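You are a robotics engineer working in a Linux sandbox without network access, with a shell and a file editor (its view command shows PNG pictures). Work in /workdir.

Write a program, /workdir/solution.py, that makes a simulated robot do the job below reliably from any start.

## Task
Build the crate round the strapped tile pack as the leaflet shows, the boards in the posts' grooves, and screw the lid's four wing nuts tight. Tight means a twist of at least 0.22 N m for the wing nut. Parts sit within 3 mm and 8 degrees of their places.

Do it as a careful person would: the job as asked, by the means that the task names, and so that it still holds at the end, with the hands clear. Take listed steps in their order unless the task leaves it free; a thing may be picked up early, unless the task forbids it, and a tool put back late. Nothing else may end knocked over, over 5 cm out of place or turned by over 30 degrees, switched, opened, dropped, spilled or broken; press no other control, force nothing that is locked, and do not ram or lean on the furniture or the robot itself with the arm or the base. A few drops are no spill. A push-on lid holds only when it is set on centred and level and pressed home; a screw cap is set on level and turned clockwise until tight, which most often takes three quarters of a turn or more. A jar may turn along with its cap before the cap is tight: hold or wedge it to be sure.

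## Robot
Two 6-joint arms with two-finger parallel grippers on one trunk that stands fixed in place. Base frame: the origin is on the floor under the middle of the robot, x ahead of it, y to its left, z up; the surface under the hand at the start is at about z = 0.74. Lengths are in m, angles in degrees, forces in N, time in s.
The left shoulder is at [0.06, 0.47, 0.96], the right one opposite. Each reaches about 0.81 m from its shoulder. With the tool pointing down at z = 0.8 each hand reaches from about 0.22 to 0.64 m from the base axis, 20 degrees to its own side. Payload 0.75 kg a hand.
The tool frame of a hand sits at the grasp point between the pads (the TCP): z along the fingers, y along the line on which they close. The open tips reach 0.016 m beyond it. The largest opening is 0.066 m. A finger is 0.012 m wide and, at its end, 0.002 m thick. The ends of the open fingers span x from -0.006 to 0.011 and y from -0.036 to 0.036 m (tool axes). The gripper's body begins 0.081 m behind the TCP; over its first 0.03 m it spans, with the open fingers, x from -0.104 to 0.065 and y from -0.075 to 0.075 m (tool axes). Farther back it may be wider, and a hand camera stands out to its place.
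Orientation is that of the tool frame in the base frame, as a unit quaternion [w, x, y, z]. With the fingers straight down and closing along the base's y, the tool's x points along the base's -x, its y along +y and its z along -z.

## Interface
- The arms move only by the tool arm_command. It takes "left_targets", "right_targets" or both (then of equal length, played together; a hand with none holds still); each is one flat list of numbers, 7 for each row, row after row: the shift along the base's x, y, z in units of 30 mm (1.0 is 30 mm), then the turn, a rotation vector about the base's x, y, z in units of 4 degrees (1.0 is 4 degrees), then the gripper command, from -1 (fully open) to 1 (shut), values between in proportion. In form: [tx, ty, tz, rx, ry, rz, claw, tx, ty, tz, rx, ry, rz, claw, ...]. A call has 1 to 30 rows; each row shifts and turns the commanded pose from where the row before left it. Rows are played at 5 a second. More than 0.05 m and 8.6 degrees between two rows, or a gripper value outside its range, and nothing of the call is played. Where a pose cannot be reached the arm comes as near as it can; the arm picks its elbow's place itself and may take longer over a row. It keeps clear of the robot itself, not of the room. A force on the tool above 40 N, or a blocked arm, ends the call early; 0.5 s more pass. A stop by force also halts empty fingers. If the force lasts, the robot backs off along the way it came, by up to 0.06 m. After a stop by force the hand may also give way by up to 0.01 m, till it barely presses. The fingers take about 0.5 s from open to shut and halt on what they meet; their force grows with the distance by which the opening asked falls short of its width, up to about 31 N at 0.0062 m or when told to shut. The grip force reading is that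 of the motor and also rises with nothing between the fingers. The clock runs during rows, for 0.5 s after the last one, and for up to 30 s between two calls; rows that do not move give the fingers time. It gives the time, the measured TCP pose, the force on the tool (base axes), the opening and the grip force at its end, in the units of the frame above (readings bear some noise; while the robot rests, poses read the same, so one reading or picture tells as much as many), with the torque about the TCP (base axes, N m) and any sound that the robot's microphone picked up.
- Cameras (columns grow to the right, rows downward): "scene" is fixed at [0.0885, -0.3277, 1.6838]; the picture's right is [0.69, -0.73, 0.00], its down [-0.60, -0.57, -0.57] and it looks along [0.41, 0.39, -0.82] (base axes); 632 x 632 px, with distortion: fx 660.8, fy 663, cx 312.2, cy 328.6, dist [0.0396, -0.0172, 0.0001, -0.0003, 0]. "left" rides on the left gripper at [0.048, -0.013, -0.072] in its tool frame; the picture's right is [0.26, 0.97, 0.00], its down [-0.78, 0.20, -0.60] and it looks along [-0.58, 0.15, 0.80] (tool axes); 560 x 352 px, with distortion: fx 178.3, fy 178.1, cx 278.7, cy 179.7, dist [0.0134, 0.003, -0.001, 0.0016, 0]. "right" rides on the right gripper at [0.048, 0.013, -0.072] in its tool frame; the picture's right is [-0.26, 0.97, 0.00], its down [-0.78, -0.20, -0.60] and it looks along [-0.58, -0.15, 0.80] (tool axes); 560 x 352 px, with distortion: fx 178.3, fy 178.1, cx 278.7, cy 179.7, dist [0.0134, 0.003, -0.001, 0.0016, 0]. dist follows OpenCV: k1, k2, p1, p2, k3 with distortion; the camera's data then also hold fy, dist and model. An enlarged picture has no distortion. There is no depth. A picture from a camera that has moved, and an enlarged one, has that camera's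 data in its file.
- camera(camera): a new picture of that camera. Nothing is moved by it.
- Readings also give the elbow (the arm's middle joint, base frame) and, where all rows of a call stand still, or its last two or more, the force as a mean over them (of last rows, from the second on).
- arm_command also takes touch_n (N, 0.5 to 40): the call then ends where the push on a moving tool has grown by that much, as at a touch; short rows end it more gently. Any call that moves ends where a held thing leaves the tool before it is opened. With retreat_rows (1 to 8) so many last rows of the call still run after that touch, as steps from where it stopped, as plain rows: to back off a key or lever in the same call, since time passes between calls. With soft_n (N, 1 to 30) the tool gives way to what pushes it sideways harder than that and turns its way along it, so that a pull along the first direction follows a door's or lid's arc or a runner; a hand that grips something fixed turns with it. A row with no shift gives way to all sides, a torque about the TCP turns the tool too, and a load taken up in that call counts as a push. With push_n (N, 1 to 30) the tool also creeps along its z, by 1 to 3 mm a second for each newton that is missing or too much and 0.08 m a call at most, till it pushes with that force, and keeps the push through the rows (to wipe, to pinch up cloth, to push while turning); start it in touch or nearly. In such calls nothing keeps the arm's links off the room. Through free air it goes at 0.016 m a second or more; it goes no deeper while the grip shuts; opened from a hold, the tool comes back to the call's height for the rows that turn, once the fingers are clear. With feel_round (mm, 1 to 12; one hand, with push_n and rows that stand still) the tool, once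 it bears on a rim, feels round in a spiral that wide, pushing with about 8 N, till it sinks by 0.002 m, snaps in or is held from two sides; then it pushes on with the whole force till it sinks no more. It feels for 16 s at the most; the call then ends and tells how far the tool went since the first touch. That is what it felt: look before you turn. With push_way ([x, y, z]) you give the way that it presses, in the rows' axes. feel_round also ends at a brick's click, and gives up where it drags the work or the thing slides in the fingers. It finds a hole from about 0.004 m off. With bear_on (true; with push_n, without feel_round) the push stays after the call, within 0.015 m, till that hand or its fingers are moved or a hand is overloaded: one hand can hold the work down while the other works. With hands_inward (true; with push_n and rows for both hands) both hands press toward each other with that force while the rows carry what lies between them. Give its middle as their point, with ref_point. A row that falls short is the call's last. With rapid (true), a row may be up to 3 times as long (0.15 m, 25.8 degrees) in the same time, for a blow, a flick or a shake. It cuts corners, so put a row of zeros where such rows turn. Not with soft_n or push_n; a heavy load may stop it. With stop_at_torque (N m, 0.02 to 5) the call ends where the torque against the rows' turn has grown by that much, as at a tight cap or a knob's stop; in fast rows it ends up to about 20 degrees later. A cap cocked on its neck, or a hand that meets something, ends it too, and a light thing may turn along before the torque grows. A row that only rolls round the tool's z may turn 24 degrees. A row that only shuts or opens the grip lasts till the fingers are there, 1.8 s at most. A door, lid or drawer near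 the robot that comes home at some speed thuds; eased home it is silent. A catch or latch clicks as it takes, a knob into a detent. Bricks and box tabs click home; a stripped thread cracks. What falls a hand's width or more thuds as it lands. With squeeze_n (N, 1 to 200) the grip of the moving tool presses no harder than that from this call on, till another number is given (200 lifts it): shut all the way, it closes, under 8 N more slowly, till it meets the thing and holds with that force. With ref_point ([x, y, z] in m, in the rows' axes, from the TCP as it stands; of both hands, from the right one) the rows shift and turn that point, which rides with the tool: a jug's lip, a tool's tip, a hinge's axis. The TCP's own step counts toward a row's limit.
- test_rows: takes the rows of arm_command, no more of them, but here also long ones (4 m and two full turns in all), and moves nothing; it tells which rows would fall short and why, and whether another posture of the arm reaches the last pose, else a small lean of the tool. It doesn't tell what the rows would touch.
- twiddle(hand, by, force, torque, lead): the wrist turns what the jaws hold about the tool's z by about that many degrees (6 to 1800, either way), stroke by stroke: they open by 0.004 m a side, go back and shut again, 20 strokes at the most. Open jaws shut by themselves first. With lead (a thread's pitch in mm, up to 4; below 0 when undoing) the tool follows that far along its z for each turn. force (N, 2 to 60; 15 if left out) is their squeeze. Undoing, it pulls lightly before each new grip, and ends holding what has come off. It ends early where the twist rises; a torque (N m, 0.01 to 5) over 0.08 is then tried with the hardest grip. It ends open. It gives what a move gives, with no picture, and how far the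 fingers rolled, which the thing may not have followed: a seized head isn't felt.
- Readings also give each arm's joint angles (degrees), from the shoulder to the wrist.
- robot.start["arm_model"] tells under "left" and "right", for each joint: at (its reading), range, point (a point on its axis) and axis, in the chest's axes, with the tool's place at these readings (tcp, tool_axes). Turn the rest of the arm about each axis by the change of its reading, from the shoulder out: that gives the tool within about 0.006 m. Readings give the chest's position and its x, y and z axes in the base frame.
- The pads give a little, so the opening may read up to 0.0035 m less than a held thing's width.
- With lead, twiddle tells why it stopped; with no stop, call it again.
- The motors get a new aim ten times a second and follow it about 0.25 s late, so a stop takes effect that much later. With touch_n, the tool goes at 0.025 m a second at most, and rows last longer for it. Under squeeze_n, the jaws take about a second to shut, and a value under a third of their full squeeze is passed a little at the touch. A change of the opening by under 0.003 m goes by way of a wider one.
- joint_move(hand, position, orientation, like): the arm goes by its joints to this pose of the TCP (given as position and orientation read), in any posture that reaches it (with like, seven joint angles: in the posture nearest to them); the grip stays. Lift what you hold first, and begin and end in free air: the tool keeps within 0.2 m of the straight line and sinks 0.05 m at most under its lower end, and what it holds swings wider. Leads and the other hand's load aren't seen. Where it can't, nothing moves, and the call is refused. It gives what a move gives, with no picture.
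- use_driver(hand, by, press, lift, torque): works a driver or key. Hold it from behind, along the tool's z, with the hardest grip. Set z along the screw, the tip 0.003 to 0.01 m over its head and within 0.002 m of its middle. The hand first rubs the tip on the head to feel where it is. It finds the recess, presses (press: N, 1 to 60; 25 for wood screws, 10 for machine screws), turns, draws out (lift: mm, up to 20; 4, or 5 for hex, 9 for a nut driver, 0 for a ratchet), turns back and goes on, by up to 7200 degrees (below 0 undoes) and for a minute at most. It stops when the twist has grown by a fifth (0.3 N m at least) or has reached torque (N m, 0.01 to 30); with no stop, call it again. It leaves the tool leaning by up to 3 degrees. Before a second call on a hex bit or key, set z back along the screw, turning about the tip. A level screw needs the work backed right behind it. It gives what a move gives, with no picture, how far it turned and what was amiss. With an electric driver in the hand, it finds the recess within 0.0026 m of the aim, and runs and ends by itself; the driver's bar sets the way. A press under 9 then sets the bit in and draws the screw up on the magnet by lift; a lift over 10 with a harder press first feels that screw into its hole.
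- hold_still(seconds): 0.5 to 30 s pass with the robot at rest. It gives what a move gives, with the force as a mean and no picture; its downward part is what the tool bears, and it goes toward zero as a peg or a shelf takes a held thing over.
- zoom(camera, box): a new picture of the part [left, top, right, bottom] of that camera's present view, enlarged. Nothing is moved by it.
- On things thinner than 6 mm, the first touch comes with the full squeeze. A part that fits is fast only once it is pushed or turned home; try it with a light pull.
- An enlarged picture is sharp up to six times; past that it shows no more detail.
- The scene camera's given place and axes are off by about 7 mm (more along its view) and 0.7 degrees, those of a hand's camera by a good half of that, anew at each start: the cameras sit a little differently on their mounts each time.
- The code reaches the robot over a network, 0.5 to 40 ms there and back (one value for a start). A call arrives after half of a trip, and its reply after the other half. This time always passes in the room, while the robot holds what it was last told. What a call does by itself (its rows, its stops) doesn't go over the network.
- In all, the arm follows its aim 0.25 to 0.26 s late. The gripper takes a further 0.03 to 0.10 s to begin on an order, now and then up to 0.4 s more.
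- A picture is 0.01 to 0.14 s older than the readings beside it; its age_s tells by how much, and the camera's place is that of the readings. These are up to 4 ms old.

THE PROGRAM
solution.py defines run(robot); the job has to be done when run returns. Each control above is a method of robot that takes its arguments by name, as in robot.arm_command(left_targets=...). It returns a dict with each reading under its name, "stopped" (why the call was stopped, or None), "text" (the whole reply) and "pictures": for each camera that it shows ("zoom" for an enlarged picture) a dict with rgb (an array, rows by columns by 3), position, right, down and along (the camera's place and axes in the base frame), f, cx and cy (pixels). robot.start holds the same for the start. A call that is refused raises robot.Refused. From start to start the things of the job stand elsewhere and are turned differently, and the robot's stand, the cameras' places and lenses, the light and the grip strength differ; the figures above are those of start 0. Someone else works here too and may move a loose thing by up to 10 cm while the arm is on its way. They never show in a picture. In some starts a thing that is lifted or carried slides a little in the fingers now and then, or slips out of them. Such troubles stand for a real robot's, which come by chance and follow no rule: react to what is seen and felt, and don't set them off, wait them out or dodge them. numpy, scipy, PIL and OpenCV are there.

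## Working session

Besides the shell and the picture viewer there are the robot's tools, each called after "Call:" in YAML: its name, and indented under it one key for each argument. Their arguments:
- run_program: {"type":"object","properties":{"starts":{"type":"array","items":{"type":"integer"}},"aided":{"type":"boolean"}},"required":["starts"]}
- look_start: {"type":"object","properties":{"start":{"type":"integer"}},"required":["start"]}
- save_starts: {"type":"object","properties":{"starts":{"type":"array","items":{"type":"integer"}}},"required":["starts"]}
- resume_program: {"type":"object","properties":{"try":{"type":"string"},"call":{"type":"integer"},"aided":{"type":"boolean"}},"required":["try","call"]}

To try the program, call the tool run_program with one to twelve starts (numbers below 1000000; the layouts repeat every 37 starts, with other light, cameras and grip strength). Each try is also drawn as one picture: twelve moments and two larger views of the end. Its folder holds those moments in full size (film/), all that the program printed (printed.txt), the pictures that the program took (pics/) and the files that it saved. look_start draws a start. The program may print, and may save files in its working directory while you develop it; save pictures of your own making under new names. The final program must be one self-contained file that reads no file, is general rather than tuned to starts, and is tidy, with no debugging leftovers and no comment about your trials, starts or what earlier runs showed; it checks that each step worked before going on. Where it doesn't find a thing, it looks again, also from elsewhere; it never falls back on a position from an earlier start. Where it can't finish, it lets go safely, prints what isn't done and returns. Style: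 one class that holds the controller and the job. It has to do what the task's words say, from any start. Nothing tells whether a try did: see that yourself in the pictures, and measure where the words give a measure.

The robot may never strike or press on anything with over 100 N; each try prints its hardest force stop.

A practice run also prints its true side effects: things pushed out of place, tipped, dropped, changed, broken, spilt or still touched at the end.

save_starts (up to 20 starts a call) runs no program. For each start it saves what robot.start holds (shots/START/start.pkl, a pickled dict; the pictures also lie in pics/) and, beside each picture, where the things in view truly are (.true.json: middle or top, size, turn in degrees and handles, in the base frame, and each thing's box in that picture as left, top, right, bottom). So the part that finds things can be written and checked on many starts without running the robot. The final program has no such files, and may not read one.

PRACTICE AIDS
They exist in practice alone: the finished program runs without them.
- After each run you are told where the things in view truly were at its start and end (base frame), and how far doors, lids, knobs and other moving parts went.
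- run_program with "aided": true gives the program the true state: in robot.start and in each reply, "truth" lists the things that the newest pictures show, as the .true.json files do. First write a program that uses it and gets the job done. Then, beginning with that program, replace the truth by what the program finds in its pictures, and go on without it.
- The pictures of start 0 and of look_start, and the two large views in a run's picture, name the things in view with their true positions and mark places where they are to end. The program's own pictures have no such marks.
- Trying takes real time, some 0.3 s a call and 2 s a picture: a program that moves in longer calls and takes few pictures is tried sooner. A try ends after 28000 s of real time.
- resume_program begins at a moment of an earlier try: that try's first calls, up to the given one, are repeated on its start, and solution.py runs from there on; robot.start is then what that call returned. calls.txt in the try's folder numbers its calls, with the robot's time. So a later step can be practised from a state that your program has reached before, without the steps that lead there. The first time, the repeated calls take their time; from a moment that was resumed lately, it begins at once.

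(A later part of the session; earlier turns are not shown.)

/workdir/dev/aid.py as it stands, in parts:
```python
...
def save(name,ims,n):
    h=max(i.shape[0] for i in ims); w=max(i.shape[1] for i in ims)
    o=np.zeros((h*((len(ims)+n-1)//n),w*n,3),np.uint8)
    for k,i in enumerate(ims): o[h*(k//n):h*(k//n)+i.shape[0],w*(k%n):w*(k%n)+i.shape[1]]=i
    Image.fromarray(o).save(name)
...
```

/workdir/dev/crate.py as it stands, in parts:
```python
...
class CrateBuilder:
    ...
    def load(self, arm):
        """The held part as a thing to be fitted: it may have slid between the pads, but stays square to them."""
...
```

View /workdir/runs/066_start309/film.png

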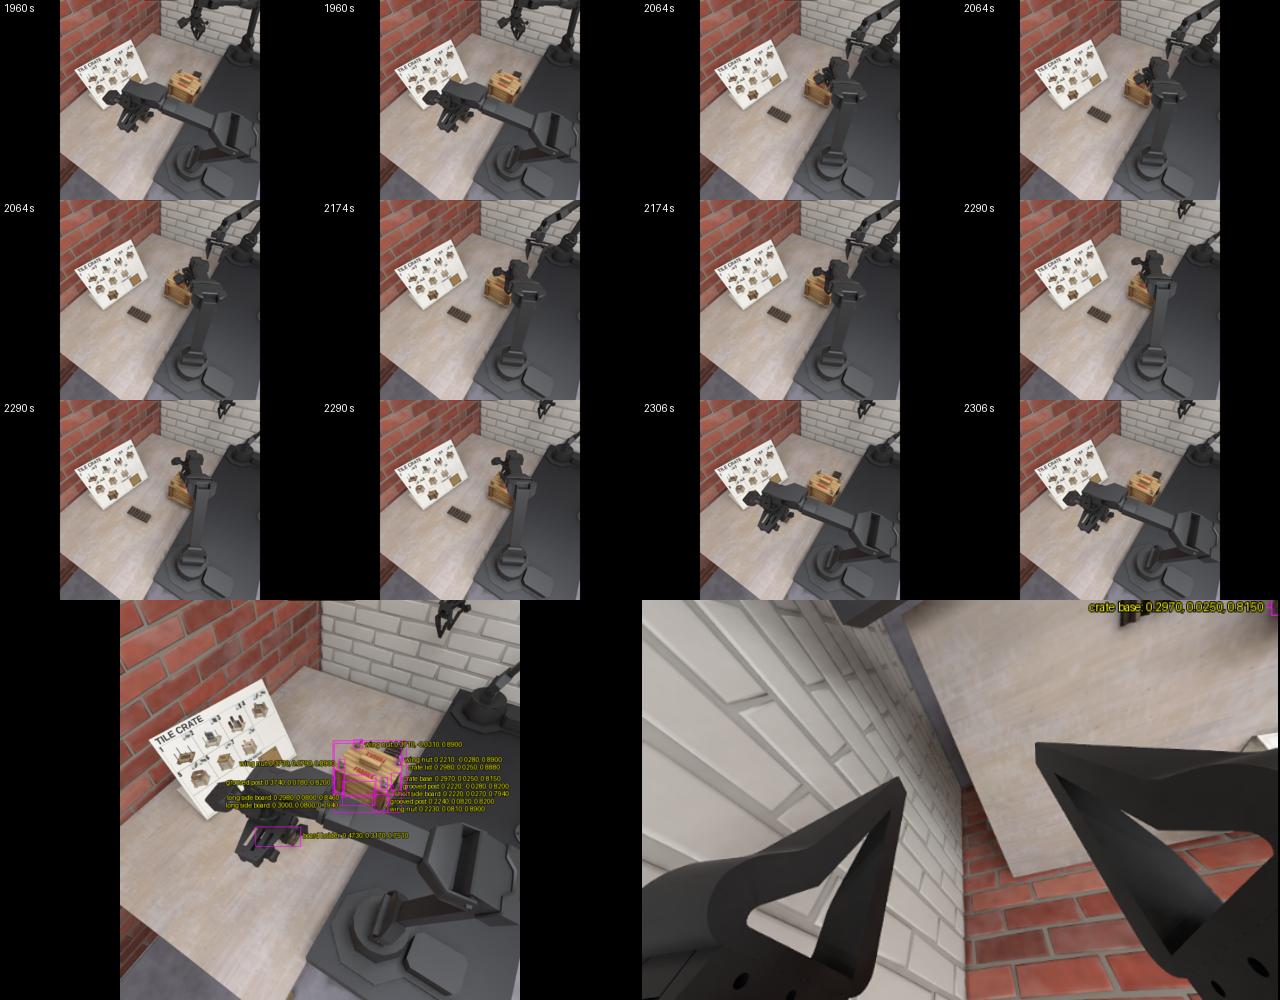

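Call:
run_program:
  starts: [312,313,314,315,316,317,318,319,320,321,322,323]

```text
start 312: the program ran to its end; ended at 2190 s after 1486 calls; force stops 0; side effects: none; picture: runs/067_start312/film.png
truly, at the start (base frame, m): crate base middle [0.416, 0.108, 0.815], turned -3.0 degrees; strapped tile pack middle [0.458, 0.456, 0.79], turned 27.0 degrees; grooved post middle [0.333, 0.253, 0.792], turned 105.0 degrees; grooved post middle [0.479, 0.565, 0.792], turned -137.0 degrees; grooved post middle [0.288, 0.319, 0.792], turned 15.0 degrees; grooved post middle [0.29, 0.472, 0.792], turned 100.0 degrees; long side board middle [0.438, 0.312, 0.774], turned -106.0 degrees; long side board middle [0.477, 0.301, 0.774], turned -106.0 degrees; long side board middle [0.515, 0.29, 0.774], turned -106.0 degrees; long side board middle [0.554, 0.279, 0.774], turned -106.0 degrees; short side board middle [0.285, -0.195, 0.774], turned 0.0 degrees; short side board middle [0.285, -0.155, 0.774], turned 0.0 degrees; short side board middle [0.285, -0.115, 0.774], turned 0.0 degrees; short side board middle [0.285, -0.075, 0.774], turned 0.0 degrees; crate lid middle [0.486, -0.115, 0.756], turned 178.0 degrees; wing nut middle [0.264, 0.108, 0.75], turned 20.0 degrees
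truly, at the end (base frame, m): crate base middle [0.317, 0.132, 0.815], turned 2.0 degrees; strapped tile pack middle [0.318, 0.132, 0.818], turned -178.0 degrees; grooved post middle [0.241, 0.185, 0.82], turned -88.0 degrees; grooved post middle [0.39, 0.19, 0.82], turned 179.0 degrees; grooved post middle [0.244, 0.075, 0.82], turned 1.0 degrees; grooved post middle [0.393, 0.08, 0.82], turned 92.0 degrees; long side board middle [0.319, 0.077, 0.794], turned -178.0 degrees; long side board middle [0.315, 0.187, 0.794], turned -178.0 degrees; long side board middle [0.315, 0.188, 0.846], turned -178.0 degrees; long side board middle [0.319, 0.077, 0.846], turned -178.0 degrees; short side board middle [0.243, 0.13, 0.846], turned 92.0 degrees; short side board middle [0.242, 0.13, 0.794], turned 92.0 degrees; crate lid middle [0.317, 0.133, 0.888], turned 2.0 degrees; wing nut middle [0.24, 0.185, 0.89], turned -46.0 degrees; wing nut middle [0.244, 0.075, 0.89], turned -46.0 degrees; wing nut middle [0.394, 0.08, 0.89], turned -2.0 degrees
A step is broken off, because the nut is cocked between the fingers.
The crate is built. The wing nuts took twists of 0.40, 0.35, 0.34, 0.34 N m.

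start 313: the program ran to its end; ended at 2113 s after 1540 calls; force stops 0; side effects: none; picture: runs/067_start313/film.png
truly, at the start (base frame, m): crate base middle [0.438, -0.045, 0.815], turned -77.0 degrees; strapped tile pack middle [0.431, 0.342, 0.79], turned -7.0 degrees; grooved post middle [0.22, 0.058, 0.792], turned 82.0 degrees; grooved post middle [0.52, 0.304, 0.792], turned 140.0 degrees; grooved post middle [0.27, 0.133, 0.792], turned -56.0 degrees; grooved post middle [0.333, 0.34, 0.792], turned 178.0 degrees; long side board middle [0.342, 0.188, 0.774], turned -82.0 degrees; long side board middle [0.382, 0.194, 0.774], turned -82.0 degrees; long side board middle [0.421, 0.199, 0.774], turned -82.0 degrees; long side board middle [0.461, 0.204, 0.774], turned -82.0 degrees; short side board middle [0.321, -0.33, 0.774], turned 17.0 degrees; short side board middle [0.31, -0.292, 0.774], turned 17.0 degrees; short side board middle [0.298, -0.253, 0.774], turned 17.0 degrees; short side board middle [0.287, -0.215, 0.774], turned 17.0 degrees; crate lid middle [0.517, -0.33, 0.756], turned -83.0 degrees; wing nut middle [0.469, -0.525, 0.75], turned 29.0 degrees
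truly, at the end (base frame, m): crate base middle [0.349, -0.017, 0.815], turned -84.0 degrees; strapped tile pack middle [0.349, -0.016, 0.818], turned -84.0 degrees; grooved post middle [0.287, 0.053, 0.82], turned -84.0 degrees; grooved post middle [0.41, -0.086, 0.82], turned 97.0 degrees; grooved post middle [0.396, 0.064, 0.82], turned -174.0 degrees; grooved post middle [0.302, -0.096, 0.82], turned 5.0 degrees; long side board middle [0.295, -0.022, 0.794], turned 95.0 degrees; long side board middle [0.403, -0.012, 0.794], turned -85.0 degrees; long side board middle [0.295, -0.022, 0.846], turned 95.0 degrees; long side board middle [0.403, -0.01, 0.846], turned 95.0 degrees; short side board middle [0.356, -0.091, 0.846], turned -175.0 degrees; short side board middle [0.341, 0.058, 0.794], turned 6.0 degrees; short side board middle [0.356, -0.091, 0.794], turned 5.0 degrees; crate lid middle [0.349, -0.017, 0.888], turned 95.0 degrees; wing nut middle [0.301, -0.097, 0.89], turned -74.0 degrees; wing nut middle [0.396, 0.063, 0.89], turned 0.0 degrees
A step is broken off, because the short board is not where it was.
A step is broken off, because the long board has slid in the fingers.
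A step is broken off, because the nut is not where it was.
The crate is built. The wing nuts took twists of 0.34, 0.37, 0.34, 0.36 N m.

start 314: the program ran to its end; ended at 1961 s after 1371 calls; force stops 0; side effects: none; picture: runs/067_start314/film.png
truly, at the start (base frame, m): crate base middle [0.37, -0.001, 0.815], turned 141.0 degrees; strapped tile pack middle [0.515, 0.348, 0.79], turned -22.0 degrees; grooved post middle [0.601, 0.117, 0.792], turned 133.0 degrees; grooved post middle [0.376, 0.399, 0.792], turned 60.0 degrees; grooved post middle [0.26, 0.18, 0.792], turned -40.0 degrees; grooved post middle [0.473, 0.443, 0.792], turned 25.0 degrees; long side board middle [0.372, 0.24, 0.774], turned -100.0 degrees; long side board middle [0.411, 0.233, 0.774], turned -100.0 degrees; long side board middle [0.451, 0.226, 0.774], turned -100.0 degrees; long side board middle [0.49, 0.219, 0.774], turned -100.0 degrees; short side board middle [0.272, -0.289, 0.774], turned -25.0 degrees; short side board middle [0.289, -0.252, 0.774], turned -25.0 degrees; short side board middle [0.306, -0.216, 0.774], turned -25.0 degrees; short side board middle [0.322, -0.179, 0.774], turned -25.0 degrees; crate lid middle [0.465, -0.25, 0.756], turned -94.0 degrees; wing nut middle [0.353, -0.465, 0.75], turned -174.0 degrees
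truly, at the end (base frame, m): crate base middle [0.32, 0.0, 0.815], turned 92.0 degrees; strapped tile pack middle [0.321, -0.001, 0.818], turned -88.0 degrees; grooved post middle [0.378, -0.074, 0.82], turned 91.0 degrees; grooved post middle [0.263, 0.073, 0.82], turned -88.0 degrees; grooved post middle [0.373, 0.077, 0.82], turned -177.0 degrees; grooved post middle [0.268, -0.077, 0.82], turned 1.0 degrees; long side board middle [0.266, -0.002, 0.794], turned 92.0 degrees; long side board middle [0.376, 0.001, 0.846], turned 92.0 degrees; long side board middle [0.266, -0.001, 0.846], turned 92.0 degrees; long side board middle [0.376, 0.001, 0.794], turned 92.0 degrees; short side board middle [0.318, 0.075, 0.846], turned -178.0 degrees; short side board middle [0.319, 0.075, 0.794], turned -178.0 degrees; short side board middle [0.323, -0.075, 0.794], turned 1.0 degrees; crate lid middle [0.32, 0.0, 0.888], turned -88.0 degrees; wing nut middle [0.373, 0.076, 0.89], turned -31.0 degrees; wing nut middle [0.377, -0.074, 0.89], turned 97.0 degrees
A step is broken off, because the short board has slid in the fingers.
A step is broken off, because the lid is not where it was.
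The crate is built. The wing nuts took twists of 0.37, 0.32, 0.33, 0.38 N m.

start 315: the program ran to its end; ended at 2069 s after 1447 calls; force stops 0; side effects: none; picture: runs/067_start315/film.png
truly, at the start (base frame, m): crate base middle [0.448, 0.01, 0.815], turned -68.0 degrees; strapped tile pack middle [0.47, 0.369, 0.79], turned -38.0 degrees; grooved post middle [0.278, 0.0, 0.792], turned -62.0 degrees; grooved post middle [0.378, 0.435, 0.792], turned -91.0 degrees; grooved post middle [0.664, 0.399, 0.792], turned -19.0 degrees; grooved post middle [0.587, 0.271, 0.792], turned 74.0 degrees; long side board middle [0.346, 0.268, 0.774], turned -107.0 degrees; long side board middle [0.384, 0.256, 0.774], turned -107.0 degrees; long side board middle [0.422, 0.244, 0.774], turned -107.0 degrees; long side board middle [0.46, 0.232, 0.774], turned -107.0 degrees; short side board middle [0.273, -0.286, 0.774], turned -5.0 degrees; short side board middle [0.277, -0.246, 0.774], turned -5.0 degrees; short side board middle [0.28, -0.206, 0.774], turned -5.0 degrees; short side board middle [0.283, -0.166, 0.774], turned -5.0 degrees; crate lid middle [0.518, -0.257, 0.756], turned -161.0 degrees; wing nut middle [0.465, -0.466, 0.75], turned 155.0 degrees
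truly, at the end (base frame, m): crate base middle [0.331, 0.01, 0.815], turned -94.0 degrees; strapped tile pack middle [0.331, 0.01, 0.818], turned 86.0 degrees; grooved post middle [0.282, 0.089, 0.82], turned -93.0 degrees; grooved post middle [0.391, 0.081, 0.82], turned 179.0 degrees; grooved post middle [0.381, -0.068, 0.82], turned 89.0 degrees; grooved post middle [0.271, -0.06, 0.82], turned -1.0 degrees; long side board middle [0.386, 0.006, 0.846], turned 85.0 degrees; long side board middle [0.386, 0.006, 0.794], turned 85.0 degrees; long side board middle [0.277, 0.015, 0.794], turned -95.0 degrees; long side board middle [0.276, 0.014, 0.846], turned 86.0 degrees; short side board middle [0.336, 0.085, 0.794], turned 175.0 degrees; short side board middle [0.337, 0.085, 0.846], turned 175.0 degrees; short side board middle [0.326, -0.064, 0.846], turned -5.0 degrees; short side board middle [0.326, -0.064, 0.794], turned -5.0 degrees; crate lid middle [0.331, 0.009, 0.888], turned 86.0 degrees; wing nut middle [0.391, 0.081, 0.89], turned -43.0 degrees
The crate is built. The wing nuts took twists of 0.33, 0.33, 0.39, 0.45 N m.

start 316: the program ran to its end; ended at 2180 s after 1556 calls; force stops 0; side effects: none; picture: runs/067_start316/film.png
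truly, at the start (base frame, m): crate base middle [0.483, -0.06, 0.815], turned 6.0 degrees; strapped tile pack middle [0.581, 0.302, 0.79], turned 23.0 degrees; grooved post middle [0.377, 0.278, 0.792], turned 2.0 degrees; grooved post middle [0.637, 0.056, 0.792], turned 41.0 degrees; grooved post middle [0.295, 0.004, 0.792], turned 78.0 degrees; grooved post middle [0.457, 0.368, 0.792], turned -123.0 degrees; long side board middle [0.414, 0.166, 0.774], turned -91.0 degrees; long side board middle [0.454, 0.165, 0.774], turned -91.0 degrees; long side board middle [0.494, 0.164, 0.774], turned -91.0 degrees; long side board middle [0.534, 0.163, 0.774], turned -91.0 degrees; short side board middle [0.295, -0.308, 0.774], turned -21.0 degrees; short side board middle [0.309, -0.271, 0.774], turned -21.0 degrees; short side board middle [0.323, -0.233, 0.774], turned -21.0 degrees; short side board middle [0.337, -0.196, 0.774], turned -21.0 degrees; crate lid middle [0.654, -0.356, 0.756], turned -176.0 degrees; wing nut middle [0.448, -0.214, 0.75], turned -135.0 degrees
truly, at the end (base frame, m): crate base middle [0.323, -0.015, 0.815], turned 3.0 degrees; strapped tile pack middle [0.323, -0.016, 0.818], turned 3.0 degrees; grooved post middle [0.246, 0.036, 0.82], turned -87.0 degrees; grooved post middle [0.4, -0.066, 0.82], turned 94.0 degrees; grooved post middle [0.251, -0.074, 0.82], turned 7.0 degrees; grooved post middle [0.394, 0.043, 0.82], turned -176.0 degrees; long side board middle [0.32, 0.04, 0.794], turned 3.0 degrees; long side board middle [0.325, -0.07, 0.794], turned -178.0 degrees; long side board middle [0.32, 0.039, 0.846], turned 3.0 degrees; long side board middle [0.326, -0.07, 0.846], turned 2.0 degrees; short side board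 middle [0.248, -0.019, 0.846], turned -88.0 degrees; short side board middle [0.397, -0.011, 0.794], turned -87.0 degrees; short side board middle [0.248, -0.019, 0.794], turned -88.0 degrees; crate lid middle [0.323, -0.016, 0.888], turned -177.0 degrees; wing nut middle [0.251, -0.074, 0.89], turned -104.0 degrees; wing nut middle [0.245, 0.036, 0.89], turned -61.0 degrees
A step is broken off, because the long board has slid in the fingers.
The crate is built. The wing nuts took twists of 0.35, 0.35, 0.32, 0.35 N m.

start 317: the program ran to its end; ended at 2167 s after 1480 calls; force stops 0; side effects: none; picture: runs/067_start317/film.png
truly, at the start (base frame, m): crate base middle [0.541, -0.067, 0.815], turned -172.0 degrees; strapped tile pack middle [0.498, 0.304, 0.79], turned 13.0 degrees; grooved post middle [0.439, 0.077, 0.792], turned -133.0 degrees; grooved post middle [0.379, 0.297, 0.792], turned 159.0 degrees; grooved post middle [0.296, -0.043, 0.792], turned -61.0 degrees; grooved post middle [0.355, 0.227, 0.792], turned -65.0 degrees; long side board middle [0.525, 0.123, 0.774], turned -68.0 degrees; long side board middle [0.562, 0.138, 0.774], turned -68.0 degrees; long side board middle [0.599, 0.153, 0.774], turned -68.0 degrees; long side board middle [0.636, 0.168, 0.774], turned -68.0 degrees; short side board middle [0.319, -0.225, 0.774], turned 7.0 degrees; short side board middle [0.314, -0.185, 0.774], turned 7.0 degrees; short side board middle [0.309, -0.145, 0.774], turned 7.0 degrees; short side board middle [0.304, -0.106, 0.774], turned 7.0 degrees; crate lid middle [0.484, -0.292, 0.756], turned -100.0 degrees; wing nut middle [0.267, -0.443, 0.75], turned 99.0 degrees
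truly, at the end (base frame, m): crate base middle [0.338, 0.016, 0.815], turned 165.0 degrees; strapped tile pack middle [0.338, 0.016, 0.818], turned 165.0 degrees; grooved post middle [0.252, -0.017, 0.82], turned -10.0 degrees; grooved post middle [0.426, 0.049, 0.82], turned 164.0 degrees; grooved post middle [0.395, -0.057, 0.82], turned 73.0 degrees; grooved post middle [0.281, 0.088, 0.82], turned -108.0 degrees; long side board middle [0.354, 0.069, 0.794], turned 165.0 degrees; long side board middle [0.324, -0.037, 0.794], turned -16.0 degrees; long side board middle [0.354, 0.069, 0.846], turned 165.0 degrees; long side board middle [0.324, -0.036, 0.846], turned -16.0 degrees; short side board middle [0.411, -0.004, 0.846], turned -106.0 degrees; short side board middle [0.411, -0.003, 0.794], turned -106.0 degrees; short side board middle [0.266, 0.036, 0.794], turned -106.0 degrees; short side board middle [0.266, 0.036, 0.846], turned 74.0 degrees; crate lid middle [0.339, 0.015, 0.888], turned -16.0 degrees; wing nut middle [0.396, -0.057, 0.89], turned -97.0 degrees
The crate is built. The wing nuts took twists of 0.34, 0.36, 0.33, 0.45 N m.

start 318: the program ran to its end; ended at 2125 s after 1486 calls; force stops 0; side effects: none; picture: runs/067_start318/film.png
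truly, at the start (base frame, m): crate base middle [0.472, 0.01, 0.815], turned -110.0 degrees; strapped tile pack middle [0.508, 0.391, 0.79], turned -5.0 degrees; grooved post middle [0.437, 0.174, 0.792], turned 105.0 degrees; grooved post middle [0.667, 0.088, 0.792], turned -150.0 degrees; grooved post middle [0.34, 0.344, 0.792], turned 83.0 degrees; grooved post middle [0.426, 0.224, 0.792], turned -179.0 degrees; long side board middle [0.533, 0.225, 0.774], turned -89.0 degrees; long side board middle [0.573, 0.225, 0.774], turned -89.0 degrees; long side board middle [0.613, 0.226, 0.774], turned -89.0 degrees; long side board middle [0.653, 0.226, 0.774], turned -89.0 degrees; short side board middle [0.41, -0.281, 0.774], turned 2.0 degrees; short side board middle [0.409, -0.241, 0.774], turned 2.0 degrees; short side board middle [0.407, -0.201, 0.774], turned 2.0 degrees; short side board middle [0.406, -0.161, 0.774], turned 2.0 degrees; crate lid middle [0.574, -0.235, 0.756], turned -84.0 degrees; wing nut middle [0.606, -0.445, 0.75], turned 2.0 degrees
truly, at the end (base frame, m): crate base middle [0.362, 0.001, 0.815], turned -92.0 degrees; strapped tile pack middle [0.363, 0.001, 0.818], turned -92.0 degrees; grooved post middle [0.31, 0.077, 0.82], turned -91.0 degrees; grooved post middle [0.414, -0.076, 0.82], turned 89.0 degrees; grooved post middle [0.305, -0.072, 0.82], turned -4.0 degrees; grooved post middle [0.419, 0.074, 0.82], turned 178.0 degrees; long side board middle [0.308, 0.003, 0.794], turned -91.0 degrees; long side board middle [0.416, -0.002, 0.794], turned -92.0 degrees; long side board middle [0.308, 0.003, 0.846], turned -92.0 degrees; long side board middle [0.416, 0.0, 0.846], turned -92.0 degrees; short side board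 middle [0.364, 0.076, 0.794], turned 178.0 degrees; short side board middle [0.36, -0.075, 0.794], turned -3.0 degrees; short side board middle [0.364, 0.076, 0.846], turned -2.0 degrees; crate lid middle [0.363, 0.0, 0.888], turned -92.0 degrees; wing nut middle [0.305, -0.073, 0.89], turned -111.0 degrees; wing nut middle [0.415, -0.076, 0.89], turned 47.0 degrees
A step is broken off, because the lid has slid in the fingers.
A step is broken off, because the lid has slipped out of the fingers.
The crate is built. The wing nuts took twists of 0.32, 0.36, 0.32, 0.34 N m.

start 319: the program ran to its end; ended at 2150 s after 1449 calls; force stops 0; side effects: none; picture: runs/067_start319/film.png
truly, at the start (base frame, m): crate base middle [0.357, 0.091, 0.815], turned 152.0 degrees; strapped tile pack middle [0.534, 0.452, 0.79], turned 29.0 degrees; grooved post middle [0.418, 0.247, 0.792], turned -138.0 degrees; grooved post middle [0.22, 0.301, 0.792], turned -123.0 degrees; grooved post middle [0.37, 0.512, 0.792], turned -73.0 degrees; grooved post middle [0.491, 0.295, 0.792], turned 9.0 degrees; long side board middle [0.31, 0.386, 0.774], turned -104.0 degrees; long side board middle [0.349, 0.377, 0.774], turned -104.0 degrees; long side board middle [0.388, 0.367, 0.774], turned -104.0 degrees; long side board middle [0.426, 0.358, 0.774], turned -104.0 degrees; short side board middle [0.288, -0.19, 0.774], turned 2.0 degrees; short side board middle [0.286, -0.15, 0.774], turned 2.0 degrees; short side board middle [0.284, -0.111, 0.774], turned 2.0 degrees; short side board middle [0.283, -0.071, 0.774], turned 2.0 degrees; crate lid middle [0.457, -0.164, 0.756], turned -86.0 degrees; wing nut middle [0.614, -0.267, 0.75], turned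 -3.0 degrees
truly, at the end (base frame, m): crate base middle [0.314, 0.134, 0.815], turned 177.0 degrees; strapped tile pack middle [0.315, 0.134, 0.818], turned -4.0 degrees; grooved post middle [0.392, 0.184, 0.82], turned 178.0 degrees; grooved post middle [0.236, 0.084, 0.82], turned 0.0 degrees; grooved post middle [0.386, 0.074, 0.82], turned 86.0 degrees; grooved post middle [0.243, 0.193, 0.82], turned -95.0 degrees; long side board middle [0.317, 0.188, 0.846], turned 176.0 degrees; long side board middle [0.318, 0.188, 0.794], turned 176.0 degrees; long side board middle [0.312, 0.079, 0.794], turned 176.0 degrees; long side board middle [0.312, 0.079, 0.846], turned 176.0 degrees; short side board middle [0.239, 0.138, 0.794], turned -94.0 degrees; crate lid middle [0.314, 0.135, 0.888], turned 177.0 degrees; wing nut middle [0.243, 0.193, 0.89], turned -39.0 degrees; wing nut middle [0.393, 0.184, 0.89], turned -22.0 degrees; wing nut middle [0.236, 0.083, 0.89], turned 125.0 degrees; wing nut middle [0.386, 0.074, 0.89], turned -42.0 degrees
A step is broken off, because the nut is not where it was.
The crate is built. The wing nuts took twists of 0.42, 0.32, 0.33, 0.35 N m.

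start 320: the program ran to its end; ended at 2309 s after 1712 calls; force stops 0; side effects: none; picture: runs/067_start320/film.png
truly, at the start (base frame, m): crate base middle [0.441, 0.089, 0.815], turned -162.0 degrees; strapped tile pack middle [0.556, 0.444, 0.79], turned -2.0 degrees; grooved post middle [0.672, 0.397, 0.792], turned -102.0 degrees; grooved post middle [0.449, 0.524, 0.792], turned 81.0 degrees; grooved post middle [0.309, 0.314, 0.792], turned 86.0 degrees; grooved post middle [0.346, 0.382, 0.792], turned -69.0 degrees; long side board middle [0.46, 0.285, 0.774], turned -90.0 degrees; long side board middle [0.5, 0.285, 0.774], turned -90.0 degrees; long side board middle [0.54, 0.285, 0.774], turned -90.0 degrees; long side board middle [0.58, 0.285, 0.774], turned -90.0 degrees; short side board middle [0.326, -0.253, 0.774], turned -8.0 degrees; short side board middle [0.332, -0.213, 0.774], turned -8.0 degrees; short side board middle [0.337, -0.173, 0.774], turned -8.0 degrees; short side board middle [0.343, -0.134, 0.774], turned -8.0 degrees; crate lid middle [0.527, -0.136, 0.756], turned -90.0 degrees; wing nut middle [0.647, -0.233, 0.75], turned 0.0 degrees
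truly, at the end (base frame, m): crate base middle [0.351, 0.077, 0.815], turned -132.0 degrees; strapped tile pack middle [0.351, 0.077, 0.818], turned 48.0 degrees; grooved post middle [0.341, -0.015, 0.82], turned 45.0 degrees; grooved post middle [0.442, 0.096, 0.82], turned 137.0 degrees; grooved post middle [0.361, 0.169, 0.82], turned -132.0 degrees; grooved post middle [0.261, 0.059, 0.82], turned -43.0 degrees; long side board middle [0.311, 0.114, 0.794], turned 48.0 degrees; long side board middle [0.392, 0.04, 0.846], turned 48.0 degrees; long side board middle [0.311, 0.114, 0.846], turned 48.0 degrees; long side board middle [0.392, 0.04, 0.794], turned 48.0 degrees; crate lid middle [0.351, 0.076, 0.888], turned -132.0 degrees; wing nut middle [0.361, 0.17, 0.89], turned 173.0 degrees; wing nut middle [0.442, 0.096, 0.89], turned -2.0 degrees; wing nut middle [0.341, -0.015, 0.89], turned 74.0 degrees; wing nut middle [0.26, 0.059, 0.89], turned 106.0 degrees
A step is broken off, because the short board is not where it was.
A step is broken off, because the short board is not where it was.
A step is broken off, because the short board is not where it was.
A step is broken off, because the short board is not where it was.
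A step is broken off, because the short board is not where it was.
A step is broken off, because the short board is not where it was.
The crate is built. The wing nuts took twists of 0.32, 0.50, 0.33, 0.36 N m.

start 321: the program ran to its end; ended at 2067 s after 1407 calls; force stops 0; side effects: none; picture: runs/067_start321/film.png
truly, at the start (base frame, m): crate base middle [0.496, 0.108, 0.815], turned -174.0 degrees; strapped tile pack middle [0.448, 0.48, 0.79], turned 8.0 degrees; grooved post middle [0.366, 0.257, 0.792], turned -32.0 degrees; grooved post middle [0.695, 0.184, 0.792], turned 20.0 degrees; grooved post middle [0.648, 0.46, 0.792], turned 174.0 degrees; grooved post middle [0.682, 0.555, 0.792], turned 115.0 degrees; long side board middle [0.465, 0.284, 0.774], turned -78.0 degrees; long side board middle [0.504, 0.292, 0.774], turned -78.0 degrees; long side board middle [0.543, 0.301, 0.774], turned -78.0 degrees; long side board middle [0.582, 0.309, 0.774], turned -78.0 degrees; short side board middle [0.467, -0.256, 0.774], turned -8.0 degrees; short side board middle [0.473, -0.216, 0.774], turned -8.0 degrees; short side board middle [0.478, -0.176, 0.774], turned -8.0 degrees; short side board middle [0.484, -0.137, 0.774], turned -8.0 degrees; crate lid middle [0.634, -0.161, 0.756], turned 82.0 degrees; wing nut middle [0.355, -0.032, 0.75], turned -59.0 degrees
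truly, at the end (base frame, m): crate base middle [0.355, 0.01, 0.815], turned -95.0 degrees; strapped tile pack middle [0.355, 0.009, 0.818], turned -95.0 degrees; grooved post middle [0.307, 0.089, 0.82], turned -99.0 degrees; grooved post middle [0.403, -0.069, 0.82], turned 85.0 degrees; grooved post middle [0.416, 0.08, 0.82], turned 174.0 degrees; grooved post middle [0.294, -0.059, 0.82], turned -8.0 degrees; long side board middle [0.41, 0.006, 0.794], turned 85.0 degrees; long side board middle [0.41, 0.006, 0.846], turned 85.0 degrees; long side board middle [0.301, 0.015, 0.846], turned 86.0 degrees; long side board middle [0.3, 0.015, 0.794], turned 86.0 degrees; short side board middle [0.349, -0.065, 0.846], turned 175.0 degrees; short side board middle [0.362, 0.084, 0.794], turned 176.0 degrees; short side board middle [0.348, -0.065, 0.794], turned 175.0 degrees; crate lid middle [0.355, 0.01, 0.888], turned 85.0 degrees; wing nut middle [0.403, -0.07, 0.89], turned -83.0 degrees; wing nut middle [0.417, 0.08, 0.89], turned 138.0 degrees
A step is broken off, because the nut is not where it was.
The crate is built. The wing nuts took twists of 0.33, 0.33, 0.37, 0.32 N m.

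start 322: the program ran to its end; ended at 1978 s after 1364 calls; force stops 0; side effects: none; picture: runs/067_start322/film.png
truly, at the start (base frame, m): crate base middle [0.507, -0.04, 0.815], turned 26.0 degrees; strapped tile pack middle [0.588, 0.297, 0.79], turned -21.0 degrees; grooved post middle [0.284, 0.246, 0.792], turned -133.0 degrees; grooved post middle [0.268, -0.008, 0.792], turned 109.0 degrees; grooved post middle [0.34, 0.031, 0.792], turned -127.0 degrees; grooved post middle [0.345, 0.319, 0.792], turned 154.0 degrees; long side board middle [0.407, 0.161, 0.774], turned -91.0 degrees; long side board middle [0.447, 0.16, 0.774], turned -91.0 degrees; long side board middle [0.487, 0.16, 0.774], turned -91.0 degrees; long side board middle [0.527, 0.159, 0.774], turned -91.0 degrees; short side board middle [0.367, -0.316, 0.774], turned 34.0 degrees; short side board middle [0.345, -0.283, 0.774], turned 34.0 degrees; short side board middle [0.322, -0.25, 0.774], turned 34.0 degrees; short side board middle [0.3, -0.216, 0.774], turned 34.0 degrees; crate lid middle [0.522, -0.268, 0.756], turned -88.0 degrees; wing nut middle [0.446, -0.469, 0.75], turned 113.0 degrees
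truly, at the end (base frame, m): crate base middle [0.295, -0.029, 0.815], turned 89.0 degrees; strapped tile pack middle [0.295, -0.03, 0.818], turned -91.0 degrees; grooved post middle [0.349, -0.105, 0.82], turned 92.0 degrees; grooved post middle [0.241, 0.046, 0.82], turned -90.0 degrees; grooved post middle [0.35, 0.046, 0.82], turned 178.0 degrees; grooved post middle [0.24, -0.104, 0.82], turned 0.0 degrees; long side board middle [0.24, -0.029, 0.794], turned 89.0 degrees; long side board middle [0.349, -0.029, 0.794], turned 89.0 degrees; long side board middle [0.241, -0.03, 0.846], turned 90.0 degrees; long side board middle [0.349, -0.03, 0.846], turned -91.0 degrees; short side board middle [0.295, 0.046, 0.846], turned 0.0 degrees; short side board middle [0.294, -0.105, 0.846], turned -1.0 degrees; short side board middle [0.295, 0.046, 0.794], turned 0.0 degrees; short side board middle [0.294, -0.105, 0.794], turned -1.0 degrees; crate lid middle [0.295, -0.029, 0.888], turned 89.0 degrees; wing nut middle [0.349, -0.105, 0.89], turned -89.0 degrees
The crate is built. The wing nuts took twists of 0.41, 0.39, 0.32, 0.33 N m.

start 323: the program ran to its end; ended at 2147 s after 1517 calls; force stops 0; side effects: none; picture: runs/067_start323/film.png
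truly, at the start (base frame, m): crate base middle [0.308, -0.006, 0.815], turned 172.0 degrees; strapped tile pack middle [0.565, 0.33, 0.79], turned 28.0 degrees; grooved post middle [0.523, -0.096, 0.792], turned -138.0 degrees; grooved post middle [0.459, 0.448, 0.792], turned 130.0 degrees; grooved post middle [0.555, 0.166, 0.792], turned -167.0 degrees; grooved post middle [0.352, 0.367, 0.792], turned 76.0 degrees; long side board middle [0.335, 0.212, 0.774], turned -96.0 degrees; long side board middle [0.375, 0.208, 0.774], turned -96.0 degrees; long side board middle [0.415, 0.204, 0.774], turned -96.0 degrees; long side board middle [0.454, 0.199, 0.774], turned -96.0 degrees; short side board middle [0.285, -0.356, 0.774], turned 9.0 degrees; short side board middle [0.279, -0.317, 0.774], turned 9.0 degrees; short side board middle [0.273, -0.277, 0.774], turned 9.0 degrees; short side board middle [0.267, -0.238, 0.774], turned 9.0 degrees; crate lid middle [0.459, -0.311, 0.756], turned -95.0 degrees; wing nut middle [0.276, -0.485, 0.75], turned -42.0 degrees
truly, at the end (base frame, m): crate base middle [0.311, 0.0, 0.815], turned 178.0 degrees; strapped tile pack middle [0.311, 0.0, 0.818], turned -1.0 degrees; grooved post middle [0.235, -0.052, 0.82], turned 4.0 degrees; grooved post middle [0.237, 0.058, 0.82], turned -92.0 degrees; grooved post middle [0.385, -0.057, 0.82], turned 89.0 degrees; grooved post middle [0.387, 0.053, 0.82], turned 179.0 degrees; long side board middle [0.311, 0.055, 0.794], turned -2.0 degrees; long side board middle [0.31, -0.054, 0.794], turned -3.0 degrees; long side board middle [0.311, 0.055, 0.846], turned 178.0 degrees; long side board middle [0.309, -0.054, 0.846], turned -3.0 degrees; short side board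 middle [0.235, 0.003, 0.846], turned 88.0 degrees; short side board middle [0.235, 0.003, 0.794], turned 89.0 degrees; crate lid middle [0.31, 0.0, 0.888], turned 178.0 degrees; wing nut middle [0.234, -0.053, 0.89], turned 113.0 degrees; wing nut middle [0.387, 0.053, 0.89], turned -36.0 degrees; wing nut middle [0.237, 0.057, 0.89], turned 113.0 degrees
A step is broken off, because the long board has slid in the fingers.
A step is broken off, because the long board has slid in the fingers.
The crate is built. The wing nuts took twists of 0.42, 0.39, 0.36, 0.34 N m.
```

```bash
cd /workdir/runs; ls 067_start320 067_start320/film; ls 067_start320/pics | tail -12; python3 - <<'E'
from PIL import Image, ImageDraw
M=Image.new('RGB',(4*400,3*400))
for k,s in enumerate(range(312,324)):
    im=Image.open(f'067_start{s}/film.png').convert('RGB').crop((120,600,520,1000)); ImageDraw.Draw(im).text((4,4),str(s),fill=(255,255,0)); M.paste(im,(k%4*400,k//4*400))
M.save('/tmp/ends067.png')
E
cmp /workdir/solution.py 067_start320/solution.py && echo same
```

```text
067_start320:
calls.txt
film
film.png
pics
printed.txt
solution.py

067_start320/film:
00_0s.png
01_51s.png
02_104s.png
03_212s.png
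04_337s.png
05_522s.png
06_723s.png
07_896s.png
08_1107s.png
09_1521s.png
10_1874s.png
11_2309s.png
979_zoom.json
979_zoom.png
983_zoom.json
983_zoom.png
985_zoom.json
985_zoom.png
989_zoom.json
989_zoom.png
993_zoom.json
993_zoom.png
999_zoom.json
999_zoom.png
same
```

View /tmp/ends067.png

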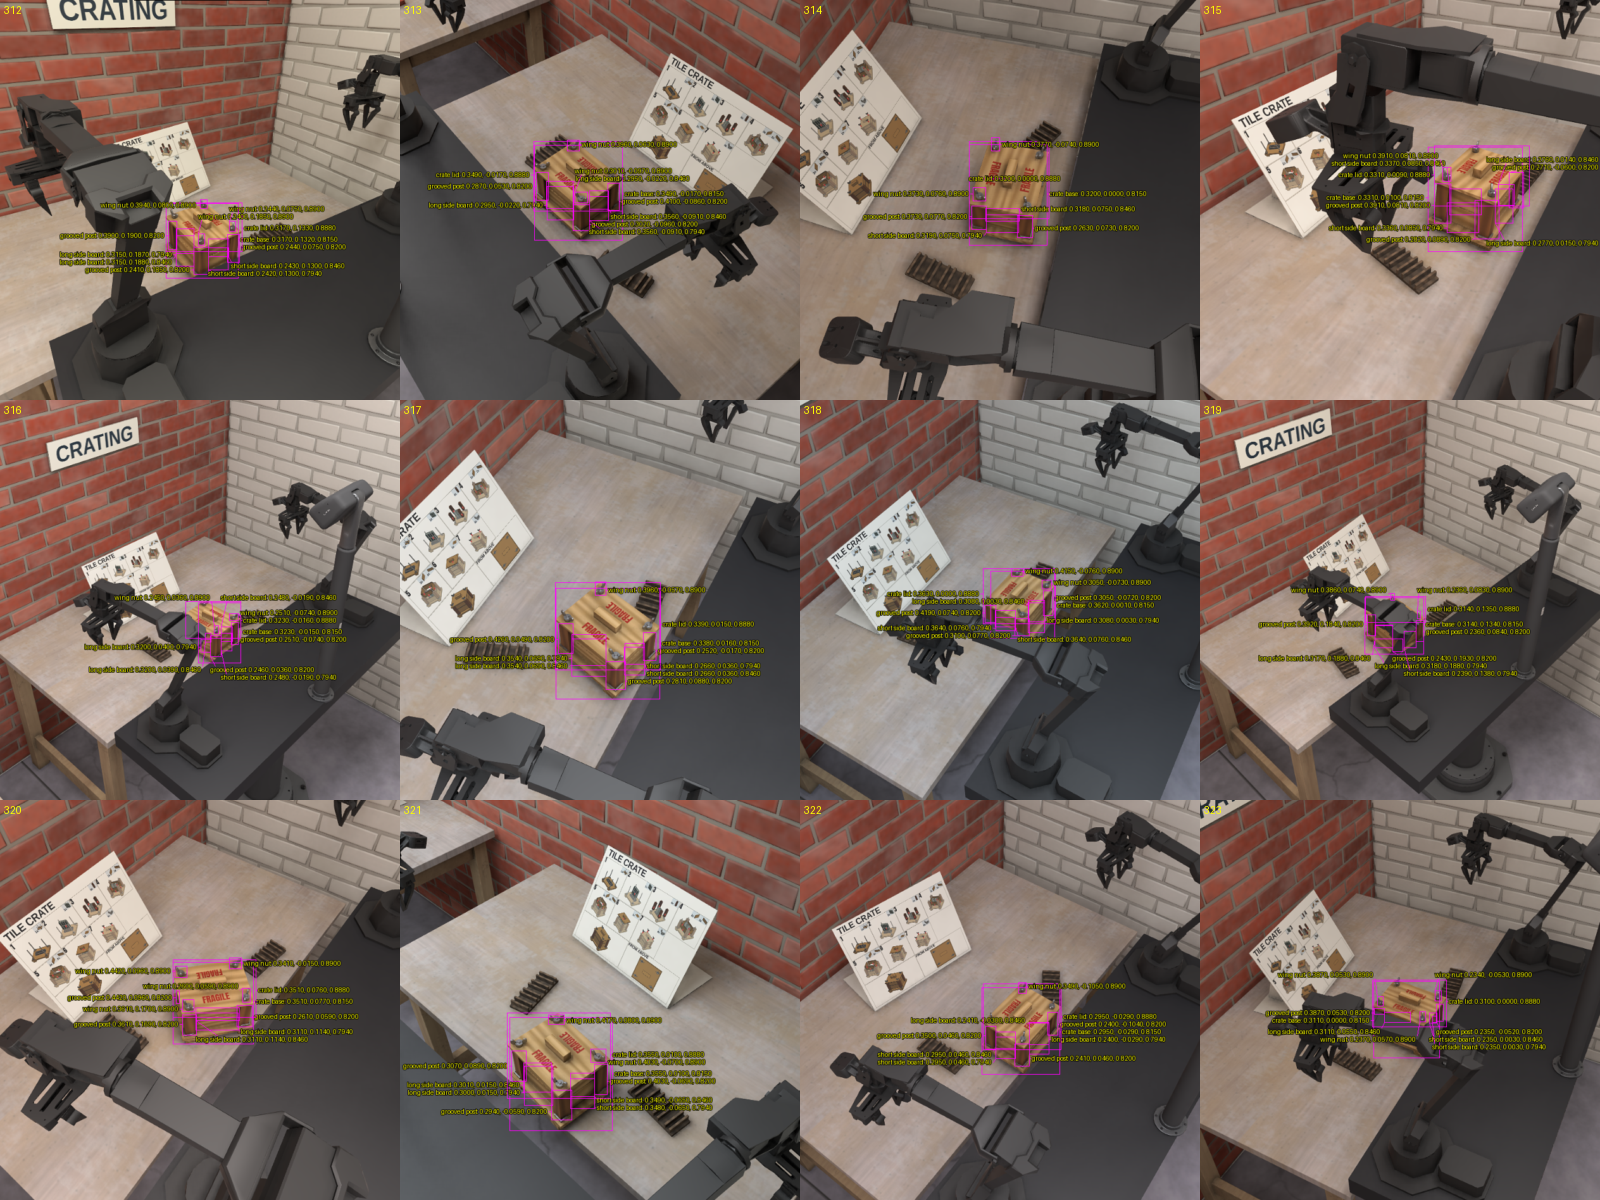

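View /workdir/runs/067_start320/film.png

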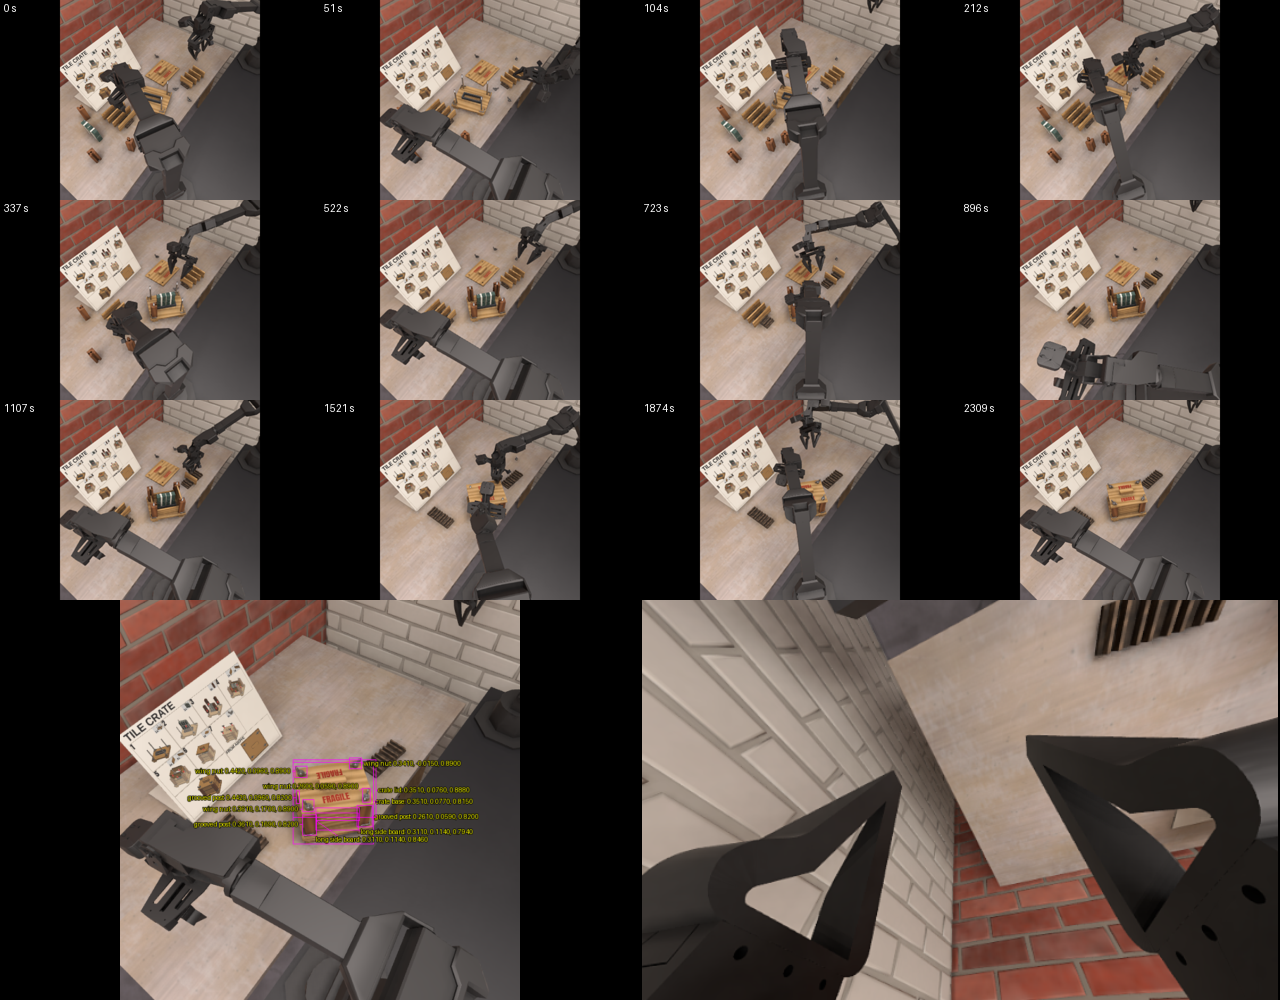

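```bash
cd /workdir/runs/067_start320; python3 - <<'E'
import json,glob,numpy as np
from PIL import Image, ImageDraw
t={int(l.split()[0]):float(l.split()[1]) for l in open('calls.txt') if l.split() and l.split()[0].isdigit()}
fs=sorted(glob.glob('pics/*_zoom.json'),key=lambda f:int(f.split('/')[-1].split('_')[0]))
rows=[]
for f in fs:
    n=int(f.split('/')[-1].split('_')[0]); d=json.load(open(f)); rows.append((n,t.get(n,0),f,d))
c=np.array([0.351,0.077,0.82]); u=np.array([np.cos(np.radians(48)),np.sin(np.radians(48)),0])
pick=[]
for sgn in (1,-1):
    cand=[]
    for n,tt,f,d in rows:
        p=np.array(d['position']); e=c+sgn*0.075*u
        if tt>1330 and p[2]<1.4:
            v=e-p; z=v@np.array(d['along']); im=Image.open(f[:-4]+'png').size
            if z<=0: continue
            x=d['f']*(v@np.array(d['right']))/z+d['cx']; y=d['f']*(v@np.array(d['down']))/z+d['cy']
            if 0.15*im[0]<x<0.85*im[0] and 0.15*im[1]<y<0.85*im[1]: cand.append((-(v@u)*sgn/np.linalg.norm(v),n,tt,f))
    cand.sort(reverse=True); print(sgn,[(round(a,2),n,tt) for a,n,tt,f in cand[:6]]); pick+=cand[:40:14]
pre=[(0,n,tt,f) for n,tt,f,d in rows if 1300<tt<1520 and d['position'][2]<1.4]
pick+=pre[::max(1,len(pre)//6)][:6]
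M=Image.new('RGB',(4*400,3*330))
for k,(a,n,tt,f) in enumerate(pick[:12]):
    im=Image.open(f[:-4]+'png').convert('RGB'); im.thumbnail((400,330)); ImageDraw.Draw(im).text((4,4),'%d %.0fs'%(n,tt),fill=(255,255,0)); M.paste(im,(k%4*400,k//4*330))
M.save('/tmp/s320.png')
E
```

```text
1 [(np.float64(0.11), 1331, 1701.5), (np.float64(0.11), 1346, 1728.7), (np.float64(0.11), 1341, 1720.0), (np.float64(0.11), 1458, 1896.3), (np.float64(-0.03), 1613, 2137.8), (np.float64(-0.06), 1512, 1997.8)]
-1 [(np.float64(0.24), 1457, 1894.5), (np.float64(0.24), 1460, 1900.8), (np.float64(0.21), 1490, 1953.3), (np.float64(0.2), 1313, 1669.1), (np.float64(0.19), 1643, 2193.5), (np.float64(0.19), 1641, 2189.0)]
```

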